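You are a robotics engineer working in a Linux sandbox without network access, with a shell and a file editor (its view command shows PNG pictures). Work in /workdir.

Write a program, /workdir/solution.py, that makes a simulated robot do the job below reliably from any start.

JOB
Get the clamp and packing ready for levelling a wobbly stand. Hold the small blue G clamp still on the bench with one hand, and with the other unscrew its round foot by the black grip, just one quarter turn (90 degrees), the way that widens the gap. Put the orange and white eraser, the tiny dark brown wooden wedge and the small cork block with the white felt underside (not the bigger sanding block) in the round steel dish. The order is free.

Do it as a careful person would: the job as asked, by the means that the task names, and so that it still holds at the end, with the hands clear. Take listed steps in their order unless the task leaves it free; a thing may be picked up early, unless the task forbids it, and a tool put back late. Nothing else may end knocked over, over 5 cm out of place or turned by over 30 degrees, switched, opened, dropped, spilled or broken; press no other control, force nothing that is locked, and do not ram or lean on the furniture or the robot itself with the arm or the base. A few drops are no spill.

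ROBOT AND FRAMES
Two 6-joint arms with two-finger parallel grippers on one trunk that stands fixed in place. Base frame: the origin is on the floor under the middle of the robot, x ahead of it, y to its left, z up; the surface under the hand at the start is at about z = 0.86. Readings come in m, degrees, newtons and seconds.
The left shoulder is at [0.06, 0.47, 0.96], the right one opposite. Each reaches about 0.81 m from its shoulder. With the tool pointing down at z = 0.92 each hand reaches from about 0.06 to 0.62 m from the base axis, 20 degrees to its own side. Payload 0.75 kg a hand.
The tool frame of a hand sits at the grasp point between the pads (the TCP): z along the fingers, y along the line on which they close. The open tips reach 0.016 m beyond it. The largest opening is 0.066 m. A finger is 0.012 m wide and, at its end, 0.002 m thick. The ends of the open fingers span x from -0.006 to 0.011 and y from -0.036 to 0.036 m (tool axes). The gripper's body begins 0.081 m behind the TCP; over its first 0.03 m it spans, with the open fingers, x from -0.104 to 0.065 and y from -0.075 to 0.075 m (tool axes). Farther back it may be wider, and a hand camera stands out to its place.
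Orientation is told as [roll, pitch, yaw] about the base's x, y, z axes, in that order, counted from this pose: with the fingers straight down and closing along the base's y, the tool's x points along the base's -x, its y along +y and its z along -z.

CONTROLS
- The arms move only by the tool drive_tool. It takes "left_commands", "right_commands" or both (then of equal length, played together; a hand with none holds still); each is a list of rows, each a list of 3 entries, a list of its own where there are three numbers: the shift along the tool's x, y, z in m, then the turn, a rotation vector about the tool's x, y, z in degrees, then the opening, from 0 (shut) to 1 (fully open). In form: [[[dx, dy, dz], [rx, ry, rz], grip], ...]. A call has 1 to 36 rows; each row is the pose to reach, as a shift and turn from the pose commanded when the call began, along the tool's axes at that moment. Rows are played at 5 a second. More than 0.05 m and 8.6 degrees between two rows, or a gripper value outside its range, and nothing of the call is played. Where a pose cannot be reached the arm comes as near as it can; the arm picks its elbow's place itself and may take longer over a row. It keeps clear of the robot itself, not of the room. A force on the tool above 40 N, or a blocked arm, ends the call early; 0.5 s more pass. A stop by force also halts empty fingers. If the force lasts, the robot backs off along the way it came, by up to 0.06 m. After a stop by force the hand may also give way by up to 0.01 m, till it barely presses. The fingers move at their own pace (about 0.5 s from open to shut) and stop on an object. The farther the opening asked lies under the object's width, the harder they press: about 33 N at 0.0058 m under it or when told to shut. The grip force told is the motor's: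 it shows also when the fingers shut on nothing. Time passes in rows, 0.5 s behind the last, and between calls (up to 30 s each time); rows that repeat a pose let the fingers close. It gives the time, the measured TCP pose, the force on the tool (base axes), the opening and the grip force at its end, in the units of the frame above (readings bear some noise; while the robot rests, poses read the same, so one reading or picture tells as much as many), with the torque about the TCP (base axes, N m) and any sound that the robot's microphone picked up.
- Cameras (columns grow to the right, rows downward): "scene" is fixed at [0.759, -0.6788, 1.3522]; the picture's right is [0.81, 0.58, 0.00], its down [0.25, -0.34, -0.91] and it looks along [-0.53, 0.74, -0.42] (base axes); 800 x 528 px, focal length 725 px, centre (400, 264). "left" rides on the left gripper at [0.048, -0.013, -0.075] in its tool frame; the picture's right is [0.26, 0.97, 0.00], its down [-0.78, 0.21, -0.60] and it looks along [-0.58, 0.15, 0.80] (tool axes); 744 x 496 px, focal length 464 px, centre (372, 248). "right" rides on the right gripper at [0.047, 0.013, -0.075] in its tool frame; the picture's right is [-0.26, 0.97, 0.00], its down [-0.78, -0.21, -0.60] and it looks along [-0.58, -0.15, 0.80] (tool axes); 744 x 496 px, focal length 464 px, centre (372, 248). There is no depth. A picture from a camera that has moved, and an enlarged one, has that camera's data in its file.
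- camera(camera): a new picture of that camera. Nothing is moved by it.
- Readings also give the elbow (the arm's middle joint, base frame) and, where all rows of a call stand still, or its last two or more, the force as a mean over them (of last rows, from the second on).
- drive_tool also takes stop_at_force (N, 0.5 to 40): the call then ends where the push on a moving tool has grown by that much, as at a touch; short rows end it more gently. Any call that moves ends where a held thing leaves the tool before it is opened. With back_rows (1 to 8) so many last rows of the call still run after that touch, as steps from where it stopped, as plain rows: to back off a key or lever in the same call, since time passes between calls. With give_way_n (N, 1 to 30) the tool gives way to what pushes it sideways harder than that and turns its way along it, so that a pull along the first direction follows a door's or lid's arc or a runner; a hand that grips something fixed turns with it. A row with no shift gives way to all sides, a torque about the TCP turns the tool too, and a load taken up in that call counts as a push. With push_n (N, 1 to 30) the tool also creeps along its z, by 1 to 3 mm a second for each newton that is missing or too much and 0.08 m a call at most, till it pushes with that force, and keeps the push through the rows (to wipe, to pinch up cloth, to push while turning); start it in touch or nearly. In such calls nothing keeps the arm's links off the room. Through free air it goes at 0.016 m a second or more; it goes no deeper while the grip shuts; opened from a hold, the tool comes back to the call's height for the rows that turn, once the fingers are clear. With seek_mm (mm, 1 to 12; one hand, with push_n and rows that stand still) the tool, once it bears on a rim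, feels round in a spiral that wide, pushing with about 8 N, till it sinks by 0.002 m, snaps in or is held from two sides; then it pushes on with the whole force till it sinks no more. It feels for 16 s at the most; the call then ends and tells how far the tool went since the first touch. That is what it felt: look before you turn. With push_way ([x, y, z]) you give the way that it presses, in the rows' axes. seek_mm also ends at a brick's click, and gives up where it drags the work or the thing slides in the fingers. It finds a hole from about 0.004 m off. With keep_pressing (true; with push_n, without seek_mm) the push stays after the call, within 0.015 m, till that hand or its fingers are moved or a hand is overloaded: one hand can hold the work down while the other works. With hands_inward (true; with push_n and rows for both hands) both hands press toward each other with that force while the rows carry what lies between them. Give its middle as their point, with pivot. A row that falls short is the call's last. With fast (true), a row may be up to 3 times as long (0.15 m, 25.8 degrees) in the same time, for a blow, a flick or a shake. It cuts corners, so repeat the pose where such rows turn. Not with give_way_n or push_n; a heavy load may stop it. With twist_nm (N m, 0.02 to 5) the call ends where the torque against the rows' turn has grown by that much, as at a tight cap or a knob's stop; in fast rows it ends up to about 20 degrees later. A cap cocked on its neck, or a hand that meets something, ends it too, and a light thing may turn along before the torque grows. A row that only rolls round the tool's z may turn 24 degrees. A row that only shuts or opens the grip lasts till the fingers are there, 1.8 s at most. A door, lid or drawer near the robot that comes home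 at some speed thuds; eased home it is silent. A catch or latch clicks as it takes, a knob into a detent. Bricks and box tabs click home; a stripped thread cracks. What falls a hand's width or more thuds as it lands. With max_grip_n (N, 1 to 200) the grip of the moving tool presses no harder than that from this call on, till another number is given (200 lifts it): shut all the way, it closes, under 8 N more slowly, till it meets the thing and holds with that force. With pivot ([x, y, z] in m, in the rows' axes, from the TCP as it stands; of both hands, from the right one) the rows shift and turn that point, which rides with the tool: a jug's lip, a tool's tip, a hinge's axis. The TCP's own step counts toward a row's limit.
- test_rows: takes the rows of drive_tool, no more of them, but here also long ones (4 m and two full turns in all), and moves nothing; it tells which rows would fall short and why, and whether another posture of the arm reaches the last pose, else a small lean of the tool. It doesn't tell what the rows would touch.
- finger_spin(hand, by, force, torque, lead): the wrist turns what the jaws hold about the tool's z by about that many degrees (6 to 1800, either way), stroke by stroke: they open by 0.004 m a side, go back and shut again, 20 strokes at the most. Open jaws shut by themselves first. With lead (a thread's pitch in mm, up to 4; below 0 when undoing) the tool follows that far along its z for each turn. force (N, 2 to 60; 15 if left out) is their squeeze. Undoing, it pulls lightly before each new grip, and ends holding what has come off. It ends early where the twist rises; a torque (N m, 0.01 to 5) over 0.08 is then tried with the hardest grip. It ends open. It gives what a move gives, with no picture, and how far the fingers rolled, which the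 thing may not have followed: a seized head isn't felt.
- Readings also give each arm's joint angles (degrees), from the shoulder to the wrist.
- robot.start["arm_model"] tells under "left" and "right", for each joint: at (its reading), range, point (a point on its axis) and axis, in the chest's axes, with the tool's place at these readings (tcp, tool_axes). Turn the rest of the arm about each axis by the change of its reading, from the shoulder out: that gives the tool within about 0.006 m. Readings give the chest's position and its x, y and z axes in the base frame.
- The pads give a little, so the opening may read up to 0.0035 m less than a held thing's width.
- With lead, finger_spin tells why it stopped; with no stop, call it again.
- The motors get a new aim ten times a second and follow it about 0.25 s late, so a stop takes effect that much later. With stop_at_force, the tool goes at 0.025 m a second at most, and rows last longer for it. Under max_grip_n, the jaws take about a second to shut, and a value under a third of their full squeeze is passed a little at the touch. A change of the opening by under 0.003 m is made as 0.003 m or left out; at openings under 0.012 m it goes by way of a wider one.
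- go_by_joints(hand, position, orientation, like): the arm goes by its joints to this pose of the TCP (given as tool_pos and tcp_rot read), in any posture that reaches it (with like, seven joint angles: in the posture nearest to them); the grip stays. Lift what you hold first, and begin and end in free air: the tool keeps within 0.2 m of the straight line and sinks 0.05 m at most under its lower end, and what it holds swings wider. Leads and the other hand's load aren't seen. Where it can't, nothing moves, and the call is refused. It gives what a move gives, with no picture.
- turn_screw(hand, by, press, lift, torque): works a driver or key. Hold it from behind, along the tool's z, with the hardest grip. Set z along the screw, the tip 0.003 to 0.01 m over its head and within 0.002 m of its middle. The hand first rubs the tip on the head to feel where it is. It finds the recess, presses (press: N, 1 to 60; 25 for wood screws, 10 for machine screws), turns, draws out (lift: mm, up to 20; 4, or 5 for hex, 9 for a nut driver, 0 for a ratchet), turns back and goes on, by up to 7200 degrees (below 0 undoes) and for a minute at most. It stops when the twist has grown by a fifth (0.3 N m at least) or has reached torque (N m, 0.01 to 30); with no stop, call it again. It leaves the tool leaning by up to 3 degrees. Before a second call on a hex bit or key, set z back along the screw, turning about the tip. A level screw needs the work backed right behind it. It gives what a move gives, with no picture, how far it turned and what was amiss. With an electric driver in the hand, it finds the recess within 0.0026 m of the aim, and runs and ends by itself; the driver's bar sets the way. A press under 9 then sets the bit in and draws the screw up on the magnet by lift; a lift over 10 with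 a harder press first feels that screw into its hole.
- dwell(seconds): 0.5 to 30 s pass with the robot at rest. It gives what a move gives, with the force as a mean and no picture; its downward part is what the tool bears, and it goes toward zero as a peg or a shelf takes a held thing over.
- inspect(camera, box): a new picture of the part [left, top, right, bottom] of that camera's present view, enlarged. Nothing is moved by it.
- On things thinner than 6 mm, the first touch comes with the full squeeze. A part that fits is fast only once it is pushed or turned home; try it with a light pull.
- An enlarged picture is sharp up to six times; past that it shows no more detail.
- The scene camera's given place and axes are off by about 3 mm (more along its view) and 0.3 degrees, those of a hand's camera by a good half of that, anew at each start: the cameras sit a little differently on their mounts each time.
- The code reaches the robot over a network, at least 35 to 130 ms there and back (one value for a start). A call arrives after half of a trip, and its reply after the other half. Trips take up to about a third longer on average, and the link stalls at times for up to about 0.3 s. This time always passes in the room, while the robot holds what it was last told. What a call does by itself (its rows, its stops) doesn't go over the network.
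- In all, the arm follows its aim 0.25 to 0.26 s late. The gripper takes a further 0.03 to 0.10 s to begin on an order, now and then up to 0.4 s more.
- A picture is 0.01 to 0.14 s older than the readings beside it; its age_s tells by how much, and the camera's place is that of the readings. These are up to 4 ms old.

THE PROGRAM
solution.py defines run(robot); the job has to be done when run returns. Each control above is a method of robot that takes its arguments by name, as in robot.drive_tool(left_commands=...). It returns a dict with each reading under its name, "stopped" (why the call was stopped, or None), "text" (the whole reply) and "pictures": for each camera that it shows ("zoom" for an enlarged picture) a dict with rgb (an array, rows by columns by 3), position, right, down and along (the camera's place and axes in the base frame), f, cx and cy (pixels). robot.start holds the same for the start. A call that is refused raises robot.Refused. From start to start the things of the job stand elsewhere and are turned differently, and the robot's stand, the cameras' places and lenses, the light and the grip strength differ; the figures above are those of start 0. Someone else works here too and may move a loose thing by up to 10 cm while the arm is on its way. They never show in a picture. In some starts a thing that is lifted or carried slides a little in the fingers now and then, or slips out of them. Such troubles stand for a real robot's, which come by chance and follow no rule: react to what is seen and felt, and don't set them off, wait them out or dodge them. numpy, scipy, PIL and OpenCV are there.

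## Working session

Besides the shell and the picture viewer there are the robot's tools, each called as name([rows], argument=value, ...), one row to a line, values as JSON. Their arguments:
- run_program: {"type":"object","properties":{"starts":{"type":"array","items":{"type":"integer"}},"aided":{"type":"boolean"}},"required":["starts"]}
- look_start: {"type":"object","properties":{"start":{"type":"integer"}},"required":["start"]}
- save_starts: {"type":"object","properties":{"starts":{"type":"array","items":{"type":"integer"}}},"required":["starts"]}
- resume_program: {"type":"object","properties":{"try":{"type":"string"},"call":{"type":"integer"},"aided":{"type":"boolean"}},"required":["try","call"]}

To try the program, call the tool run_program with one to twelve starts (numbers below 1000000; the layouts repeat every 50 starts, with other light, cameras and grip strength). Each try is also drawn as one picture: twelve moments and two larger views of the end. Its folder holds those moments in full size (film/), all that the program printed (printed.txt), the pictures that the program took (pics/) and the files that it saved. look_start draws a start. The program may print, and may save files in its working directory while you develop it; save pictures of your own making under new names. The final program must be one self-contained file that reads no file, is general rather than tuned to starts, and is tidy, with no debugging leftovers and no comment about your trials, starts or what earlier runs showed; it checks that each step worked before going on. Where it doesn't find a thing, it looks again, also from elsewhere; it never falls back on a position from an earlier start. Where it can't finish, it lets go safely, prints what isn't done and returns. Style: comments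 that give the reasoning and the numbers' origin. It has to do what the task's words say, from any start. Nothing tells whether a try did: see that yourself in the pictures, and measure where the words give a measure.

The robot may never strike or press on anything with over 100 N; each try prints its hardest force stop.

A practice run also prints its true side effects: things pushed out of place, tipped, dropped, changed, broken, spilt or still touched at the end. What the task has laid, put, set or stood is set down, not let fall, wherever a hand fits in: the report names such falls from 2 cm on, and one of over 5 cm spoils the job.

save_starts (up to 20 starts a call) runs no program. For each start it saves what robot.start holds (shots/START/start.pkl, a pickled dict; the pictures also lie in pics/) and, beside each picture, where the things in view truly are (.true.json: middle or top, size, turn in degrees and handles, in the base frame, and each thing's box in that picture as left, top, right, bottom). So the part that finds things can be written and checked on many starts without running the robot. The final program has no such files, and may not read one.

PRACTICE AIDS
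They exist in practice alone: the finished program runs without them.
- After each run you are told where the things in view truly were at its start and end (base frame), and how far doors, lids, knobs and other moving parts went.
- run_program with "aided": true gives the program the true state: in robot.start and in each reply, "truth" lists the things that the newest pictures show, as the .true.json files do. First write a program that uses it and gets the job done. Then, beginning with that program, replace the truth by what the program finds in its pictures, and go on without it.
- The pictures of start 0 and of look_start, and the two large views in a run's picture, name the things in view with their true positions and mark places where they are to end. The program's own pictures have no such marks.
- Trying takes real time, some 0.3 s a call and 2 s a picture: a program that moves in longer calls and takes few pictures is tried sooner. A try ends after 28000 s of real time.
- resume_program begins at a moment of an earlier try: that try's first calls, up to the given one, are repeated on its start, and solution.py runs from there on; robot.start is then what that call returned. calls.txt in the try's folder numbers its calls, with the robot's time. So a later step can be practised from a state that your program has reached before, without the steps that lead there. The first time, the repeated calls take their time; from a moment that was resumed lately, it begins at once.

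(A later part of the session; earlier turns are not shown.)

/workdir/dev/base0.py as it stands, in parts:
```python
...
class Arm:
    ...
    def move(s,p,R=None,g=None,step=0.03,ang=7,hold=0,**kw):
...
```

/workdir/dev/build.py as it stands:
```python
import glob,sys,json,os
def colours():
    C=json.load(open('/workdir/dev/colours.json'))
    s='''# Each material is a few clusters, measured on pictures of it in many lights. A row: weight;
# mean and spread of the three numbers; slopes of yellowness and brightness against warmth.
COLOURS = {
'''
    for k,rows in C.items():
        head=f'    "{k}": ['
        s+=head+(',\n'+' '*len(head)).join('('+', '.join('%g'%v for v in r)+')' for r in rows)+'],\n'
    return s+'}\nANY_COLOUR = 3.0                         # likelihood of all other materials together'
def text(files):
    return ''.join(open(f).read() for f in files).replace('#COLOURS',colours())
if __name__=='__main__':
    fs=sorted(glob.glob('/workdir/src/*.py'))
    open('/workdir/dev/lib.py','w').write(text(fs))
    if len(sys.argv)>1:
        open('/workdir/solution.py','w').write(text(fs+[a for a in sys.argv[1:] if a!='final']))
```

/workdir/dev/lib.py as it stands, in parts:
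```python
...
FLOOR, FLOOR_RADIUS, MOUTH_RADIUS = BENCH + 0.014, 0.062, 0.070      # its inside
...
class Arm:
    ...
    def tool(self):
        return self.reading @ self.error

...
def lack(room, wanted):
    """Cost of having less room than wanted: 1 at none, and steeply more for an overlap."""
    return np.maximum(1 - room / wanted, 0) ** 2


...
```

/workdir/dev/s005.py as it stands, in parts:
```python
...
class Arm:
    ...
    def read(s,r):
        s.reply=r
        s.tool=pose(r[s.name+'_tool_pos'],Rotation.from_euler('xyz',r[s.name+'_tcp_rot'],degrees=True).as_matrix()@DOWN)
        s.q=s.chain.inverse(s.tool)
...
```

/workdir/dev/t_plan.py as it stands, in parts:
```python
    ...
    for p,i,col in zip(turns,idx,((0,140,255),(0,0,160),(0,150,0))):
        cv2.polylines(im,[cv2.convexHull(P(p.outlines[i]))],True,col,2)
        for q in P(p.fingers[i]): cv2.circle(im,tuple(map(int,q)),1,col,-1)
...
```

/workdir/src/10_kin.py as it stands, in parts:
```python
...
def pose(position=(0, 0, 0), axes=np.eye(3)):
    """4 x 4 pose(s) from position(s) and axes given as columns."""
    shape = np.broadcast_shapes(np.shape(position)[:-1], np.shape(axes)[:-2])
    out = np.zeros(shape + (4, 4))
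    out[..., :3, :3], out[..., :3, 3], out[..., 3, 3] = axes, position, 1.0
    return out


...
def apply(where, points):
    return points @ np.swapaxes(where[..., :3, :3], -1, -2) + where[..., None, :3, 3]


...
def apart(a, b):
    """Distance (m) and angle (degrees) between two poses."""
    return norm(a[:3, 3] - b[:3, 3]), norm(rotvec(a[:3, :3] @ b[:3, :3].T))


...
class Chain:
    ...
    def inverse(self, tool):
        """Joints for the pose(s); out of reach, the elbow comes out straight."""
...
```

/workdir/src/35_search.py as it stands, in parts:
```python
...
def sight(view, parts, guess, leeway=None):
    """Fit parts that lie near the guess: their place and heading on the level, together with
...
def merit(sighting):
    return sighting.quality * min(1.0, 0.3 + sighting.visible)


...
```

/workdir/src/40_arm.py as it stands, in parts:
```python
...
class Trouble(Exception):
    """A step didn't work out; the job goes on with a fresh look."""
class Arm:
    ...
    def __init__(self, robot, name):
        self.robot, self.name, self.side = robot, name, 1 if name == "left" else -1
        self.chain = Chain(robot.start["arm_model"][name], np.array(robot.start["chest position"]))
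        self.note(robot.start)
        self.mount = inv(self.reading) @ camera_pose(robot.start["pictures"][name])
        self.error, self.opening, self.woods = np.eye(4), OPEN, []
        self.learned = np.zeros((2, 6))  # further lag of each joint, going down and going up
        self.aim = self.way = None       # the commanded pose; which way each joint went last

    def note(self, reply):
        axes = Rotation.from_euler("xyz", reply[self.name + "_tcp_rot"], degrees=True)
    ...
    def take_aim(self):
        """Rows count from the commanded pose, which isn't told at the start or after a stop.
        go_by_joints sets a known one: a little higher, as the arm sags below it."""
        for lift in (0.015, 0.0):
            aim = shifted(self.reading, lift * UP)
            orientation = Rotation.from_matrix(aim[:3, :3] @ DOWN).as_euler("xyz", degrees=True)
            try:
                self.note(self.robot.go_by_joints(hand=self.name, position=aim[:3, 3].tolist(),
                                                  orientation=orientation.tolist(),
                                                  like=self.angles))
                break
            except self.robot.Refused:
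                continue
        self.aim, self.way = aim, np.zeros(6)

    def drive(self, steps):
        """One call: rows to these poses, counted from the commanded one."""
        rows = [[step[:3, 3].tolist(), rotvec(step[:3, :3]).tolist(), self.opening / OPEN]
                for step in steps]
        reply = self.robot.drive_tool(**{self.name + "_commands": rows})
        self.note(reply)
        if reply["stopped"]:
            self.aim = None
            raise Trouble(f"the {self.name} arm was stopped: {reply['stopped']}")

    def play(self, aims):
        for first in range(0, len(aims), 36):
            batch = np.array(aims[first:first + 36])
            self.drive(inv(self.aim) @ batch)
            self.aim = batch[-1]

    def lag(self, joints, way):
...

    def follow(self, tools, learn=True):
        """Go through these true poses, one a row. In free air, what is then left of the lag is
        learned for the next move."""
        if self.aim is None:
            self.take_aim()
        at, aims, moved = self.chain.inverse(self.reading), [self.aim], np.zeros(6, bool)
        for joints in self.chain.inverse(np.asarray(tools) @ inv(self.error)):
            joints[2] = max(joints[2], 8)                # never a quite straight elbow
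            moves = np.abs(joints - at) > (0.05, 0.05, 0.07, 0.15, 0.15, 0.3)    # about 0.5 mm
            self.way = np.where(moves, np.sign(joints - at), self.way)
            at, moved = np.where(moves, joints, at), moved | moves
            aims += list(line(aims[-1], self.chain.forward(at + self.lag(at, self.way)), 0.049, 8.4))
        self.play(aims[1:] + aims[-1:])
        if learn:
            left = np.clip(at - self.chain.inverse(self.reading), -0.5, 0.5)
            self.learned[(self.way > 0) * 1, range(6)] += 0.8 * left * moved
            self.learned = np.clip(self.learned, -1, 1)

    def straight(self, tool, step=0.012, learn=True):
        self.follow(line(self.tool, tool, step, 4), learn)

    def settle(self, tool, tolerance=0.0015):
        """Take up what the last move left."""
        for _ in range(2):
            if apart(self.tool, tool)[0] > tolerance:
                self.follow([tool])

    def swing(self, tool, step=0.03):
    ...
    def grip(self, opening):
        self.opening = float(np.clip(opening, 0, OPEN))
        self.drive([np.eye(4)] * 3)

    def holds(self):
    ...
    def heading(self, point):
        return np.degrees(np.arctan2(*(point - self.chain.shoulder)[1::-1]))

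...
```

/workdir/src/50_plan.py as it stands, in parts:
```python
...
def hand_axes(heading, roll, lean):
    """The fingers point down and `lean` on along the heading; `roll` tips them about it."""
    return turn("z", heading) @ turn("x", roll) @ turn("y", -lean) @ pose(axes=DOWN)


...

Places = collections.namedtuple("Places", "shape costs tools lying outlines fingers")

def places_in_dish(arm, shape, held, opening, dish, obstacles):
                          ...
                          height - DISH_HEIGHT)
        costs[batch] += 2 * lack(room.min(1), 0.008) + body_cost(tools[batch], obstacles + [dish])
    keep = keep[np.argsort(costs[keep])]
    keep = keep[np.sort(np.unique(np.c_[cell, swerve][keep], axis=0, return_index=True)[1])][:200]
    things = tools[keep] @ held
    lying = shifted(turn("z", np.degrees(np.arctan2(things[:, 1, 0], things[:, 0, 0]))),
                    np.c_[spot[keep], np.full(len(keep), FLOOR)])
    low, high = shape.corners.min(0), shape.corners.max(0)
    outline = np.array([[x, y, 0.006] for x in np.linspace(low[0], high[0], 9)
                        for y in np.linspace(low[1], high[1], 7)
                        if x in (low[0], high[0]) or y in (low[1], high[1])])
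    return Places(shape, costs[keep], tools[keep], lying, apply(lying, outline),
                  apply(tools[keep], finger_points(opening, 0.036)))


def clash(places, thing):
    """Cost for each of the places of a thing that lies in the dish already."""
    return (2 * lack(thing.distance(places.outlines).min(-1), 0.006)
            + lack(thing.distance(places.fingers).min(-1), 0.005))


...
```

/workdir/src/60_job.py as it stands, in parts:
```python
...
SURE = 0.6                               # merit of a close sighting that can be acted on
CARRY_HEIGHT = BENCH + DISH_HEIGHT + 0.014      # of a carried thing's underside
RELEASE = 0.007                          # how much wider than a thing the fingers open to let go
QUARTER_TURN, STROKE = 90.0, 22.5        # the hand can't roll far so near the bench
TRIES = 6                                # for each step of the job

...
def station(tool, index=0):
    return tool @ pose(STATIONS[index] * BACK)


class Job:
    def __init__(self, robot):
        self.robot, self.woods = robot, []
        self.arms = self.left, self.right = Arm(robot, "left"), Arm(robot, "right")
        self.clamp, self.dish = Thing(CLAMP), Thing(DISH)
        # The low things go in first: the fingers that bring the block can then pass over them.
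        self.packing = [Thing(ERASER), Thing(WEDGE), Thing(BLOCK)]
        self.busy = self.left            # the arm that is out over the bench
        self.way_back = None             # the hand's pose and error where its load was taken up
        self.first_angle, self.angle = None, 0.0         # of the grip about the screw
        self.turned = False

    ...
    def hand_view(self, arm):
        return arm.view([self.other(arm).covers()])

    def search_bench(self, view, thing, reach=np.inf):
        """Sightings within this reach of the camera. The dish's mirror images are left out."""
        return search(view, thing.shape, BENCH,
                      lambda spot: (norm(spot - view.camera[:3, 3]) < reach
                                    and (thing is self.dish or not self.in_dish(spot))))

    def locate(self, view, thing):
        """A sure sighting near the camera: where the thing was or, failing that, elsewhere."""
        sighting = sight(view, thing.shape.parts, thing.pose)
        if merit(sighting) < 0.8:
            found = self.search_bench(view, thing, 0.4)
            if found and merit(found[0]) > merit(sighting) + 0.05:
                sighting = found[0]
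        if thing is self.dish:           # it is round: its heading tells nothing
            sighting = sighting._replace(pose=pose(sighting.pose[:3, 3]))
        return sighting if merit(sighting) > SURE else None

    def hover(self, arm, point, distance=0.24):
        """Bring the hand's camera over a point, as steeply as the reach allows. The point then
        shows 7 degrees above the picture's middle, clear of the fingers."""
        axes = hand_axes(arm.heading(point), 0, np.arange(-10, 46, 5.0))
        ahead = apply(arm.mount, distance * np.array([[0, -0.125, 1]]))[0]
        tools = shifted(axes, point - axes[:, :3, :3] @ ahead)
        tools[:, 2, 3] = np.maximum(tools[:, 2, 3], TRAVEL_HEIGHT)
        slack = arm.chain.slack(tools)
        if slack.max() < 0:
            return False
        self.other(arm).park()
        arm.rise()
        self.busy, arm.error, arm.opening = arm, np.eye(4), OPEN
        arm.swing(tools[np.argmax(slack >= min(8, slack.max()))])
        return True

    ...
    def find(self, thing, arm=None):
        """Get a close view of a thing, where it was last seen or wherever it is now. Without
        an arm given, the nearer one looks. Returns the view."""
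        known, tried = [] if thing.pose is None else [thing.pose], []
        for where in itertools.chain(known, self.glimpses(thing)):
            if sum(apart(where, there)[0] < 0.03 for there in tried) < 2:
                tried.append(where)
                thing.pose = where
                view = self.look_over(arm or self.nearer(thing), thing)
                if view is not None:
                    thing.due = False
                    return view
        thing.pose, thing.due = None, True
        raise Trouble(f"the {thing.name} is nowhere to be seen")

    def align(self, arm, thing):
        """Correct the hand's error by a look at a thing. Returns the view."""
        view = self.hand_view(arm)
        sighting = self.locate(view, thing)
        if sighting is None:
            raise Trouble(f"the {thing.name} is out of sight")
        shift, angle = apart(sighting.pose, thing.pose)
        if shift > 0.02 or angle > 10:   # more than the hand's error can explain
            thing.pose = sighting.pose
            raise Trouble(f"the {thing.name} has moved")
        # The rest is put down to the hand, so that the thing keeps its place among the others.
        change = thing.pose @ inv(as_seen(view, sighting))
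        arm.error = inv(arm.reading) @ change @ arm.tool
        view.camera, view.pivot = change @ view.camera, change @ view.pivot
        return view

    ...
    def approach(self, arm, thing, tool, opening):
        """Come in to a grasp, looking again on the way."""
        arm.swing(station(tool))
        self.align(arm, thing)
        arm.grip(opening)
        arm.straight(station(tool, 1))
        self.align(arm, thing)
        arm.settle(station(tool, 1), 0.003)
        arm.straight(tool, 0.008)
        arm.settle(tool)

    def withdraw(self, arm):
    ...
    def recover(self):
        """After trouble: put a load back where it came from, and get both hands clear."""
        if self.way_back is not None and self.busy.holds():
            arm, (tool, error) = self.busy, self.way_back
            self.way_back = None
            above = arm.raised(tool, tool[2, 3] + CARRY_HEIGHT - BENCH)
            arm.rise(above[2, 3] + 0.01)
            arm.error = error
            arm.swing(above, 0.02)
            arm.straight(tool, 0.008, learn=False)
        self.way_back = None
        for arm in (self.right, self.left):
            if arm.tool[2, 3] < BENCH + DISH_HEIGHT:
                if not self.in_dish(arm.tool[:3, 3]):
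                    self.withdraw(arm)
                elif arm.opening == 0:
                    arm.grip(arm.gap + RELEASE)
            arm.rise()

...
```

run_program(starts=[19,5,15,23,69,58], aided=true)

```text
start 19: the program ran to its end; ended at 82 s after 40 calls; force stops 8, the hardest at 40 N; side effects: none; picture: runs/008_start19/film.png
truly, at the start (base frame, m): small G clamp middle [0.459, 0.076, 0.872], turned -64.0 degrees; small G clamp screw middle [0.478, -0.021, 0.872], turned to 0.0 degrees (shut -4320.0, open 2880.0); eraser middle [0.618, 0.207, 0.866], turned 72.0 degrees; steel parts dish middle [0.6, 0.04, 0.881], turned -90.0 degrees; mahogany wedge middle [0.433, 0.228, 0.87], turned 130.0 degrees; felt-faced cork rubbing block middle [0.328, -0.154, 0.876], turned 174.0 degrees; small G clamp pad middle [0.437, 0.064, 0.872], slid to 0.0 (shut -0.036, open 0.024); middle bench drawer middle [0.503, -0.15, 0.731], slid to 0.0 (shut 0.0, open 0.34); maple headstock veneer middle [0.645, -0.17, 0.861], turned -93.0 degrees
truly, at the end (base frame, m): small G clamp middle [0.459, 0.076, 0.872], turned -64.0 degrees; small G clamp screw middle [0.478, -0.021, 0.872], turned to 0.0 degrees (shut -4320.0, open 2880.0); eraser middle [0.618, 0.207, 0.866], turned 72.0 degrees; steel parts dish middle [0.6, 0.04, 0.881], turned -90.0 degrees; mahogany wedge middle [0.433, 0.228, 0.87], turned 130.0 degrees; felt-faced cork rubbing block middle [0.328, -0.154, 0.876], turned 174.0 degrees; slotted rosewood fingerboard middle [0.36, 0.6, 0.863], turned -90.0 degrees; left bench drawer middle [0.503, 0.5, 0.731], slid to 0.0 (shut 0.0, open 0.34); cavity cover template middle [0.594, -0.6, 0.862], turned -90.0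 degrees; small G clamp pad middle [0.437, 0.064, 0.872], slid to 0.0 (shut -0.036, open 0.024); caliper slider middle [0.634, -0.539, 0.867], slid to -0.0 (shut 0.0, open 0.11); vernier caliper middle [0.612, -0.592, 0.866], turned -106.0 degrees; mahogany block middle [0.65, 0.56, 0.872], turned -116.0 degrees
truly, parts that move: small G clamp screw turns from -4320 (shut) to 2880 (open) degrees: 0 at the start, 0 to 0 on the way, 0 at the end; small G clamp pad slides from -36 (shut) to 24 (open) mm: 0 at the start, 0 to 0 on the way, 0 at the end; middle bench drawer slides from 0 (shut) to 340 (open) mm: 0 at the start, 0 to 0 on the way, 0 at the end; left bench drawer slides from 0 (shut) to 340 (open) mm: 0 at the start, 0 to 0 on the way, 0 at the end; caliper slider slides from 0 (shut) to 110 (open) mm: -0 at the start, -0 to -0 on the way, -0 at the end
l |0000 35 37 39 |0000 35 36 39 |0000 35 36 39
r |0041 4 37 6 |0020 36 22 12 |0001 35 19 39

start 5: the program ran to its end; ended at 71 s after 32 calls; force stops 0; side effects: none; picture: runs/008_start5/film.png
truly, at the start (base frame, m): small G clamp middle [0.415, -0.038, 0.872], turned -90.0 degrees; small G clamp screw middle [0.39, -0.134, 0.872], turned to 0.0 degrees (shut -4320.0, open 2880.0); eraser middle [0.586, 0.194, 0.866], turned 86.0 degrees; steel parts dish middle [0.55, -0.06, 0.881], turned -90.0 degrees; mahogany wedge middle [0.437, 0.087, 0.87], turned 64.0 degrees; felt-faced cork rubbing block middle [0.33, -0.081, 0.876], turned 88.0 degrees; small G clamp pad middle [0.39, -0.039, 0.872], slid to 0.0 (shut -0.036, open 0.024); maple headstock veneer middle [0.595, -0.27, 0.861], turned -93.0 degrees
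truly, at the end (base frame, m): small G clamp middle [0.415, -0.038, 0.872], turned -90.0 degrees; small G clamp screw middle [0.39, -0.134, 0.872], turned to 0.0 degrees (shut -4320.0, open 2880.0); eraser middle [0.586, 0.194, 0.866], turned 86.0 degrees; steel parts dish middle [0.55, -0.06, 0.881], turned -90.0 degrees; mahogany wedge middle [0.437, 0.087, 0.87], turned 64.0 degrees; felt-faced cork rubbing block middle [0.33, -0.081, 0.876], turned 88.0 degrees; slotted rosewood fingerboard middle [0.31, 0.5, 0.863], turned -90.0 degrees; mahogany block middle [0.6, 0.46, 0.872], turned -116.0 degrees; left bench drawer middle [0.453, 0.4, 0.731], slid to 0.0 (shut 0.0, open 0.34); maple headstock veneer middle [0.595, -0.27, 0.861], turned -93.0 degrees; maple block middle [0.595, 0.6, 0.872], turned -73.0 degrees; small G clamp pad middle [0.39, -0.039, 0.872], slid to 0.0 (shut -0.036, open 0.024); caliper slider middle [0.584, -0.639, 0.867], slid to -0.0 (shut 0.0, open 0.11); black pickup bobbin middle [0.67, 0.33, 0.867], turned -74.0 degrees; cavity cover template middle [0.545, -0.7, 0.862], turned -90.0 degrees
truly, parts that move: small G clamp screw turns from -4320 (shut) to 2880 (open) degrees: 0 at the start, 0 to 0 on the way, 0 at the end; small G clamp pad slides from -36 (shut) to 24 (open) mm: 0 at the start, 0 to 0 on the way, 0 at the end; left bench drawer slides from 0 (shut) to 340 (open) mm: 0 at the start, 0 to 0 on the way, 0 at the end; caliper slider slides from 0 (shut) to 110 (open) mm: -0 at the start, -0 to -0 on the way, -0 at the end
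l |0000 33 34 39 |0000 35 19 39 |0000 33 33 39
r |0000 30 34 38 |0000 35 36 40 |0000 35 36 39

start 15: the program ran to its end; ended at 71 s after 32 calls; force stops 0; side effects: none; picture: runs/008_start15/film.png
truly, at the start (base frame, m): small G clamp middle [0.452, 0.029, 0.872], turned -101.0 degrees; small G clamp screw middle [0.41, -0.061, 0.872], turned to 0.0 degrees (shut -4320.0, open 2880.0); eraser middle [0.602, 0.13, 0.866], turned 96.0 degrees; steel parts dish middle [0.6, -0.01, 0.881], turned -90.0 degrees; mahogany wedge middle [0.403, 0.259, 0.87], turned -103.0 degrees; felt-faced cork rubbing block middle [0.532, -0.184, 0.876], turned 74.0 degrees; small G clamp pad middle [0.427, 0.033, 0.872], slid to 0.0 (shut -0.036, open 0.024); middle bench drawer middle [0.503, -0.2, 0.731], slid to 0.0 (shut 0.0, open 0.34)
truly, at the end (base frame, m): small G clamp middle [0.452, 0.029, 0.872], turned -101.0 degrees; small G clamp screw middle [0.41, -0.061, 0.872], turned to 0.0 degrees (shut -4320.0, open 2880.0); eraser middle [0.602, 0.13, 0.866], turned 96.0 degrees; steel parts dish middle [0.6, -0.01, 0.881], turned -90.0 degrees; mahogany wedge middle [0.403, 0.259, 0.87], turned -103.0 degrees; felt-faced cork rubbing block middle [0.532, -0.184, 0.876], turned 74.0 degrees; slotted rosewood fingerboard middle [0.36, 0.55, 0.863], turned -90.0 degrees; left bench drawer middle [0.503, 0.45, 0.731], slid to 0.0 (shut 0.0, open 0.34); mahogany block middle [0.65, 0.51, 0.872], turned -116.0 degrees; small G clamp pad middle [0.427, 0.033, 0.872], slid to 0.0 (shut -0.036, open 0.024); cavity cover template middle [0.594, -0.65, 0.862], turned -90.0 degrees
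truly, parts that move: small G clamp screw turns from -4320 (shut) to 2880 (open) degrees: 0 at the start, 0 to 0 on the way, 0 at the end; small G clamp pad slides from -36 (shut) to 24 (open) mm: 0 at the start, 0 to 0 on the way, 0 at the end; middle bench drawer slides from 0 (shut) to 340 (open) mm: 0 at the start, 0 to 0 on the way, 0 at the end; left bench drawer slides from 0 (shut) to 340 (open) mm: 0 at the start, 0 to 0 on the way, 0 at the end; caliper slider slides from 0 (shut) to 110 (open) mm: -0 at the start, -0 to -0 on the way, -0 at the end
l |0000 31 31 37 |0000 31 32 36 |0000 30 32 34
r |0000 30 30 34 |0000 28 31 34 |0000 28 30 31

start 23: the program ran to its end; ended at 72 s after 32 calls; force stops 0; side effects: none; picture: runs/008_start23/film.png
truly, at the start (base frame, m): small G clamp middle [0.395, 0.064, 0.872], turned -53.0 degrees; small G clamp screw middle [0.432, -0.027, 0.872], turned to 0.0 degrees (shut -4320.0, open 2880.0); eraser middle [0.585, 0.285, 0.866], turned -14.0 degrees; steel parts dish middle [0.55, 0.04, 0.881], turned -90.0 degrees; mahogany wedge middle [0.436, 0.201, 0.87], turned -158.0 degrees; felt-faced cork rubbing block middle [0.353, -0.245, 0.876], turned 15.0 degrees; small G clamp pad middle [0.375, 0.049, 0.872], slid to 0.0 (shut -0.036, open 0.024); maple headstock veneer middle [0.595, -0.17, 0.861], turned -93.0 degrees
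truly, at the end (base frame, m): small G clamp middle [0.395, 0.064, 0.872], turned -53.0 degrees; small G clamp screw middle [0.432, -0.027, 0.872], turned to 0.0 degrees (shut -4320.0, open 2880.0); eraser middle [0.585, 0.285, 0.866], turned -14.0 degrees; steel parts dish middle [0.55, 0.04, 0.881], turned -90.0 degrees; mahogany wedge middle [0.436, 0.201, 0.87], turned -158.0 degrees; felt-faced cork rubbing block middle [0.353, -0.245, 0.876], turned 15.0 degrees; slotted rosewood fingerboard middle [0.31, 0.6, 0.863], turned -90.0 degrees; caliper slider middle [0.584, -0.539, 0.867], slid to -0.0 (shut 0.0, open 0.11); cavity cover template middle [0.545, -0.6, 0.862], turned -90.0 degrees; left bench drawer middle [0.453, 0.5, 0.731], slid to 0.0 (shut 0.0, open 0.34); vernier caliper middle [0.562, -0.592, 0.866], turned -106.0 degrees; mahogany block middle [0.6, 0.56, 0.872], turned -116.0 degrees; small G clamp pad middle [0.375, 0.049, 0.872], slid to 0.0 (shut -0.036, open 0.024); maple headstock veneer middle [0.595, -0.17, 0.861], turned -93.0 degrees; black pickup bobbin middle [0.67, 0.43, 0.867], turned -74.0 degrees
truly, parts that move: small G clamp screw turns from -4320 (shut) to 2880 (open) degrees: 0 at the start, 0 to 0 on the way, 0 at the end; small G clamp pad slides from -36 (shut) to 24 (open) mm: 0 at the start, 0 to 0 on the way, 0 at the end; left bench drawer slides from 0 (shut) to 340 (open) mm: 0 at the start, 0 to 0 on the way, 0 at the end; caliper slider slides from 0 (shut) to 110 (open) mm: -0 at the start, -0 to -0 on the way, -0 at the end
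l |0000 30 31 35 |0000 30 30 36 |0000 30 14 32
r |0000 29 13 35 |0000 33 5 37 |0000 33 31 30

start 69: the program ran to its end; ended at 75 s after 34 calls; force stops 2, the hardest at 40 N; side effects: none; picture: runs/008_start69/film.png
truly, at the start (base frame, m): small G clamp middle [0.459, 0.076, 0.872], turned -64.0 degrees; small G clamp screw middle [0.478, -0.021, 0.872], turned to 0.0 degrees (shut -4320.0, open 2880.0); eraser middle [0.618, 0.207, 0.866], turned 72.0 degrees; steel parts dish middle [0.6, 0.04, 0.881], turned -90.0 degrees; mahogany wedge middle [0.433, 0.228, 0.87], turned 130.0 degrees; felt-faced cork rubbing block middle [0.328, -0.154, 0.876], turned 174.0 degrees; small G clamp pad middle [0.437, 0.064, 0.872], slid to 0.0 (shut -0.036, open 0.024); middle bench drawer middle [0.503, -0.15, 0.731], slid to 0.0 (shut 0.0, open 0.34); maple headstock veneer middle [0.645, -0.17, 0.861], turned -93.0 degrees
truly, at the end (base frame, m): small G clamp middle [0.459, 0.076, 0.872], turned -64.0 degrees; small G clamp screw middle [0.478, -0.021, 0.872], turned to 0.0 degrees (shut -4320.0, open 2880.0); eraser middle [0.618, 0.207, 0.866], turned 72.0 degrees; steel parts dish middle [0.6, 0.04, 0.881], turned -90.0 degrees; mahogany wedge middle [0.433, 0.228, 0.87], turned 130.0 degrees; felt-faced cork rubbing block middle [0.328, -0.154, 0.876], turned 174.0 degrees; slotted rosewood fingerboard middle [0.36, 0.6, 0.863], turned -90.0 degrees; left bench drawer middle [0.503, 0.5, 0.731], slid to 0.0 (shut 0.0, open 0.34); small G clamp pad middle [0.437, 0.064, 0.872], slid to 0.0 (shut -0.036, open 0.024); cavity cover template middle [0.594, -0.6, 0.862], turned -90.0 degrees; caliper slider middle [0.634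, -0.539, 0.867], slid to -0.0 (shut 0.0, open 0.11); vernier caliper middle [0.612, -0.592, 0.866], turned -106.0 degrees; mahogany block middle [0.65, 0.56, 0.872], turned -116.0 degrees
truly, parts that move: small G clamp screw turns from -4320 (shut) to 2880 (open) degrees: 0 at the start, 0 to 0 on the way, 0 at the end; small G clamp pad slides from -36 (shut) to 24 (open) mm: 0 at the start, 0 to 0 on the way, 0 at the end; middle bench drawer slides from 0 (shut) to 340 (open) mm: 0 at the start, 0 to 0 on the way, 0 at the end; left bench drawer slides from 0 (shut) to 340 (open) mm: 0 at the start, 0 to 0 on the way, 0 at the end; caliper slider slides from 0 (shut) to 110 (open) mm: -0 at the start, -0 to -0 on the way, -0 at the end
l |0000 28 36 38 |0000 36 37 26 |0000 35 35 38
r |0020 36 37 16 |0000 37 34 40 |0000 35 37 29

start 58: the program ran to its end; ended at 72 s after 32 calls; force stops 0; side effects: none; picture: runs/008_start58/film.png
truly, at the start (base frame, m): small G clamp middle [0.415, -0.038, 0.872], turned -90.0 degrees; small G clamp screw middle [0.39, -0.134, 0.872], turned to 0.0 degrees (shut -4320.0, open 2880.0); eraser middle [0.538, 0.065, 0.866], turned -83.0 degrees; steel parts dish middle [0.55, -0.088, 0.881], turned -81.0 degrees; mahogany wedge middle [0.424, 0.33, 0.87], turned -133.0 degrees; felt-faced cork rubbing block middle [0.323, -0.154, 0.876], turned -64.0 degrees; small G clamp pad middle [0.39, -0.039, 0.872], slid to 0.0 (shut -0.036, open 0.024); maple headstock veneer middle [0.595, -0.27, 0.861], turned -93.0 degrees
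truly, at the end (base frame, m): small G clamp middle [0.415, -0.038, 0.872], turned -90.0 degrees; small G clamp screw middle [0.39, -0.134, 0.872], turned to 0.0 degrees (shut -4320.0, open 2880.0); eraser middle [0.538, 0.065, 0.866], turned -83.0 degrees; steel parts dish middle [0.55, -0.088, 0.881], turned -81.0 degrees; mahogany wedge middle [0.424, 0.33, 0.87], turned -133.0 degrees; felt-faced cork rubbing block middle [0.323, -0.154, 0.876], turned -64.0 degrees; slotted rosewood fingerboard middle [0.31, 0.5, 0.863], turned -90.0 degrees; mahogany block middle [0.6, 0.46, 0.872], turned -116.0 degrees; left bench drawer middle [0.453, 0.4, 0.731], slid to 0.0 (shut 0.0, open 0.34); maple headstock veneer middle [0.595, -0.27, 0.861], turned -93.0 degrees; maple block middle [0.595, 0.6, 0.872], turned -73.0 degrees; small G clamp pad middle [0.39, -0.039, 0.872], slid to 0.0 (shut -0.036, open 0.024); caliper slider middle [0.584, -0.639, 0.867], slid to -0.0 (shut 0.0, open 0.11); black pickup bobbin middle [0.67, 0.33, 0.867], turned -74.0 degrees; cavity cover template middle [0.544, -0.7, 0.862], turned -90.0 degrees
truly, parts that move: small G clamp screw turns from -4320 (shut) to 2880 (open) degrees: 0 at the start, 0 to 0 on the way, 0 at the end; small G clamp pad slides from -36 (shut) to 24 (open) mm: 0 at the start, 0 to 0 on the way, 0 at the end; left bench drawer slides from 0 (shut) to 340 (open) mm: 0 at the start, 0 to 0 on the way, 0 at the end; caliper slider slides from 0 (shut) to 110 (open) mm: -0 at the start, -0 to -0 on the way, -0 at the end; glue pot dial turns from 0 (shut) to 180 (open) degrees: 0 at the start, 0 to 0 on the way, 0 at the end
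l |0000 31 11 36 |0000 30 24 36 |0000 30 31 35
r |0000 31 32 37 |0000 31 31 38 |0000 31 31 37
```

```bash
cd /workdir; cat > dev/ed.py <<'E'
def sub(f,a,b):
    f='/workdir/src/'+{'s':'20_shapes.py','v':'30_vision.py','f':'35_search.py','a':'40_arm.py','p':'50_plan.py','j':'60_job.py','k':'10_kin.py','h':'00_head.py'}[f]
    s=open(f).read();assert s.count(a)==1,(f,s.count(a),a);open(f,'w').write(s.replace(a,b))
E
python - <<'E'
import sys;sys.path.insert(0,'dev')
from ed import sub
sub('p','''    outline = np.array([[x, y, 0.006] for x in np.linspace(low[0], high[0], 9)
                        for y in np.linspace(low[1], high[1], 7)
                        if x in (low[0], high[0]) or y in (low[1], high[1])])
    return Places(shape, costs[keep], tools[keep], lying, apply(lying, outline),
''','''    footprint = np.array([[x, y, 0.006] for x in np.linspace(low[0], high[0], 9)
                          for y in np.linspace(low[1], high[1], 5)])
    return Places(shape, costs[keep], tools[keep], lying, apply(lying, footprint),
''')
sub('p','lying outlines fingers','lying footprints fingers')
sub('p','places.outlines','places.footprints')
sub('a','''    def drive(self, steps):
        """One call: rows to these poses, counted from the commanded one."""
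''','''    def drive(self, steps):
        """One call: rows to these poses, counted from the commanded one. With the elbow bent by
        under 45 degrees, the joints' friction alone can read as 40 N and stop it. The answer is
        then False, and the move may be taken up again."""
''')
sub('a','''        if reply["stopped"]:
            self.aim = None
            raise Trouble(f"the {self.name} arm was stopped: {reply['stopped']}")

    def play(self, aims):
        for first in range(0, len(aims), 36):
            batch = np.array(aims[first:first + 36])
            self.drive(inv(self.aim) @ batch)
            self.aim = batch[-1]
''','''        why = reply["stopped"]
        self.stops = self.stops + 1 if why else 0
        if why:
            self.aim, self.way = self.reading if "measured" in why else None, np.zeros(6)
            if "force" not in why or self.chain.inverse(self.reading)[2] > 45 or self.stops > 10:
                raise Trouble(f"the {self.name} arm was {why}")
        return not why

    def play(self, aims):
        for first in range(0, len(aims), 36):
            batch = np.array(aims[first:first + 36])
            if not self.drive(inv(self.aim) @ batch):
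                return False
            self.aim = batch[-1]
        return True
''')
sub('a','''    def follow(self, tools, learn=True):
        """Go through these true poses, one a row. In free air, what is then left of the lag is
        learned for the next move."""
        if self.aim is None:
            self.take_aim()
        at, aims, moved = self.chain.inverse(self.reading), [self.aim], np.zeros(6, bool)
        for joints in self.chain.inverse(np.asarray(tools) @ inv(self.error)):
''','''    def follow(self, tools, learn=True):
        """Go through these true poses, one a row. In free air, what is then left of the lag is
        learned for the next move."""
        if self.aim is None:
            self.take_aim()
        at, aims, moved = self.chain.inverse(self.reading), [self.aim], np.zeros(6, bool)
        for joints in self.chain.inverse(np.asarray(tools) @ inv(self.error)):
''')
sub('a','''        self.play(aims[1:] + aims[-1:])
        if learn:
''','''        if not self.play(aims[1:] + aims[-1:]):
            nearest = np.argmin([np.dot(apart(self.tool, tool), (1, 0.002)) for tool in tools])
            self.follow(tools[min(nearest + 1, len(tools) - 1):], learn)
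        elif learn:
''')
sub('a','''        """Take up what the last move left."""
        for _ in range(2):
            if apart(self.tool, tool)[0] > tolerance:
                self.follow([tool])
''','''        """Take up what the last move left. That may be due to a touch, so it isn't kept."""
        learned = self.learned.copy()
        for _ in range(3):
            if apart(self.tool, tool)[0] > tolerance:
                self.follow([tool])
        self.learned = learned
''')
sub('a','''        self.drive([np.eye(4)] * 3)
''','''        while not self.drive([np.eye(4)] * 3):
            pass
''')
sub('a','''        self.aim = self.way = None       # the commanded pose; which way each joint went last
''','''        self.aim = self.way = None       # the commanded pose; which way each joint went last
        self.stops = 0                   # calls in a row that were stopped
''')
sub('a',"isn't told at the start or after a stop.\n        go_by_joints","isn't always told.\n        go_by_joints")
sub('j','DISH_HEIGHT + 0.014 ','DISH_HEIGHT + 0.018 ')
sub('j','''            arm, (tool, error) = self.busy, self.way_back
            self.way_back = None
''','''            arm, (tool, error) = self.busy, self.way_back
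''')
sub('j','''        arm.straight(tool, 0.008)
        arm.settle(tool)
''','''        arm.straight(tool, 0.008, learn=False)
        arm.settle(tool)
''')
# lenient re-sighting
sub('j','''    def locate(self, view, thing):
        """A sure sighting near the camera: where the thing was or, failing that, elsewhere."""
        sighting = sight(view, thing.shape.parts, thing.pose)
        if merit(sighting) < 0.8:
            found = self.search_bench(view, thing, 0.4)
            if found and merit(found[0]) > merit(sighting) + 0.05:
                sighting = found[0]
        if thing is self.dish:           # it is round: its heading tells nothing
            sighting = sighting._replace(pose=pose(sighting.pose[:3, 3]))
        return sighting if merit(sighting) > SURE else None
''','''    def locate(self, view, thing, known=False):
        """A sighting near the camera: where the thing was or, failing that, elsewhere. One that
        is known to be there needs less proof: it may be half out of the picture, or in glare."""
        sighting = sight(view, thing.shape.parts, thing.pose)
        good = merit(sighting) > SURE or known and sighting.quality > 0.4 and sighting.visible > 0.1
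        if sighting.quality < 0.75 or not good:
            found = self.search_bench(view, thing, 0.4)
            if found and merit(found[0]) > max(SURE, merit(sighting) + 0.05):
                sighting, good = found[0], True
        if thing is self.dish:           # it is round: its heading tells nothing
            sighting = sighting._replace(pose=pose(sighting.pose[:3, 3]))
        return sighting if good else None
''')
sub('j','''    def align(self, arm, thing):
        """Correct the hand's error by a look at a thing. Returns the view."""
        view = self.hand_view(arm)
        sighting = self.locate(view, thing)
''','''    def align(self, arm, thing, doubt=1.0):
        """Correct the hand's error by a look at a thing. Returns the view. `doubt` is the share
        of the error that is still unknown: little, near the place of the last look."""
        view = self.hand_view(arm)
        view.spread *= doubt
        sighting = self.locate(view, thing, known=True)
''')
sub('j','''        arm.straight(station(tool, 1))
        self.align(arm, thing)
''','''        arm.straight(station(tool, 1))
        self.align(arm, thing, 0.4)
''')
sub('j','''        axes = hand_axes(arm.heading(point), 0, np.arange(-10, 46, 5.0))
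''','''        axes = hand_axes(arm.heading(point) + SWERVES[self.misses % 3], 0, np.arange(-10, 46, 5.0))
''')
sub('j','''                    thing.due = False
                    return view
''','''                    thing.due = False
                    return view
                self.misses += 1
''')
sub('j','''        self.way_back = None             # the hand's''','''        self.misses = 0                  # looks that failed
        self.way_back = None             # the hand's''')
sub('j','''TRIES = 6 ''','''SWERVES = (0, 25, -25)                   # after a miss the camera looks from another side
TRIES = 6 ''')
E
sed -i 's/p.outlines/p.footprints/' dev/t_plan.py; python dev/build.py dev/hook.py; python dev/t_plan.py | cut -d'|' -f1,6
```

```text
 0 | pack 1.1 0.3 0.3 0.1 
 1 | pack 2.1 1.2 0.2 0.5 
 2 | pack 1.6 0.7 -0.0 0.7 
 3 | pack 0.8 0.5 0.3 -0.0 
 4 | pack 0.8 0.2 0.0 0.1 
 5 | pack 2.8 1.2 0.8 0.7 
 6 | pack 0.8 0.5 0.3 -0.0 
 7 | pack 0.8 0.2 0.0 0.1 
 8 | pack 4.1 1.7 0.8 0.8 
 9 | pack 2.5 0.5 1.1 0.1 
10 | pack 0.6 0.4 0.0 0.2 
11 | pack 0.8 0.2 0.1 0.1 
12 | pack 1.6 0.6 -0.1 0.6 
13 | pack 0.7 0.2 -0.0 0.2 
14 | pack 0.9 0.6 -0.0 0.3 
15 | pack 4.0 1.7 1.2 0.9 
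16 | pack 0.7 0.2 -0.0 0.1 
17 | pack 2.1 1.1 0.9 0.0 
18 | pack 0.6 0.1 -0.0 0.2 
19 | pack 2.1 1.3 0.2 0.5 
20 | pack 0.4 0.3 -0.0 -0.1 
21 | pack 3.3 1.2 0.7 1.3 
22 | pack 2.0 1.1 0.2 0.4 
23 | pack 0.9 0.1 -0.0 0.4 
24 | pack 1.3 0.8 -0.0 0.5 
25 | pack 0.6 0.0 0.0 0.1 
26 | pack 3.6 0.9 1.4 0.7 
27 | pack 3.1 1.2 0.9 0.7 
28 | pack 3.4 1.1 1.0 0.3 
29 | pack 0.5 0.1 -0.1 0.1 
30 | pack 0.7 0.6 -0.0 0.0 
31 | pack 1.0 0.3 0.3 -0.0 
32 | pack 0.6 0.6 -0.0 0.0 
33 | pack 0.7 0.6 -0.0 0.0 
34 | pack 1.3 0.4 0.4 0.1 
```

View /workdir/v/a.png

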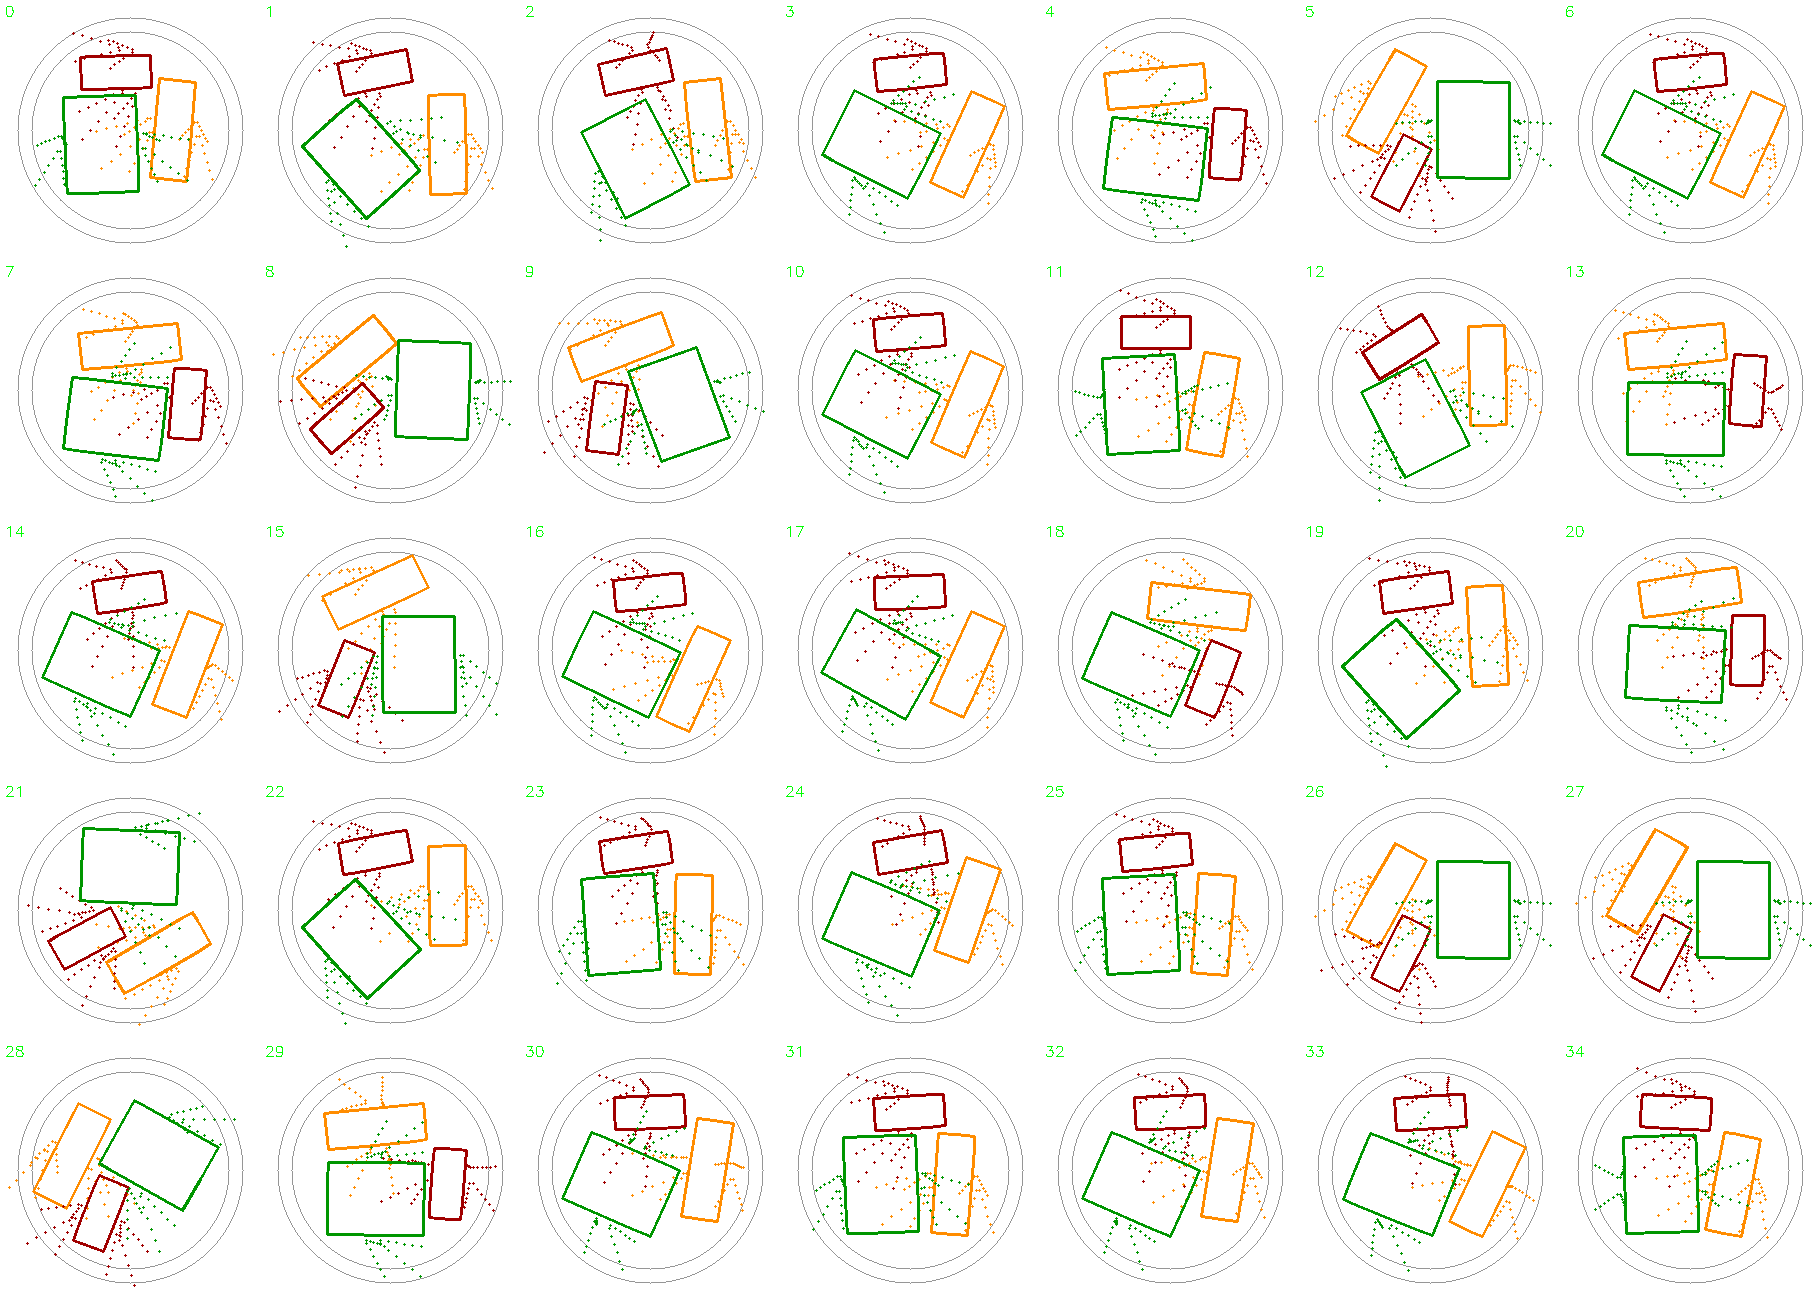

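```bash
cd /workdir; python - <<'E'
import sys;sys.path.insert(0,'dev')
from ed import sub
sub('p','2 * lack(FLOOR_RADIUS - out, 0.007)','lack(FLOOR_RADIUS - out, 0.005)')
sub('p','places.footprints).min(-1), 0.006)','places.footprints).min(-1), 0.008)')
sub('j','''        if arm.tool[2, 3] > tool[2, 3] + 0.010:
''','''        # If room is short, it may in the end lie on another thing (20 mm), but not on the rim (28).
        if arm.tool[2, 3] - tool[2, 3] > (0.010 if self.tries[thing] < 3 else 0.023):
''')
sub('j','''        self.misses = 0 ''','''        self.tries = collections.Counter()
        self.misses = 0 ''')
sub('j','''        tries = collections.Counter()
        while True:''','''        tries = self.tries
        while True:''')
E
python dev/build.py dev/hook.py
```

```text
(no output)
```

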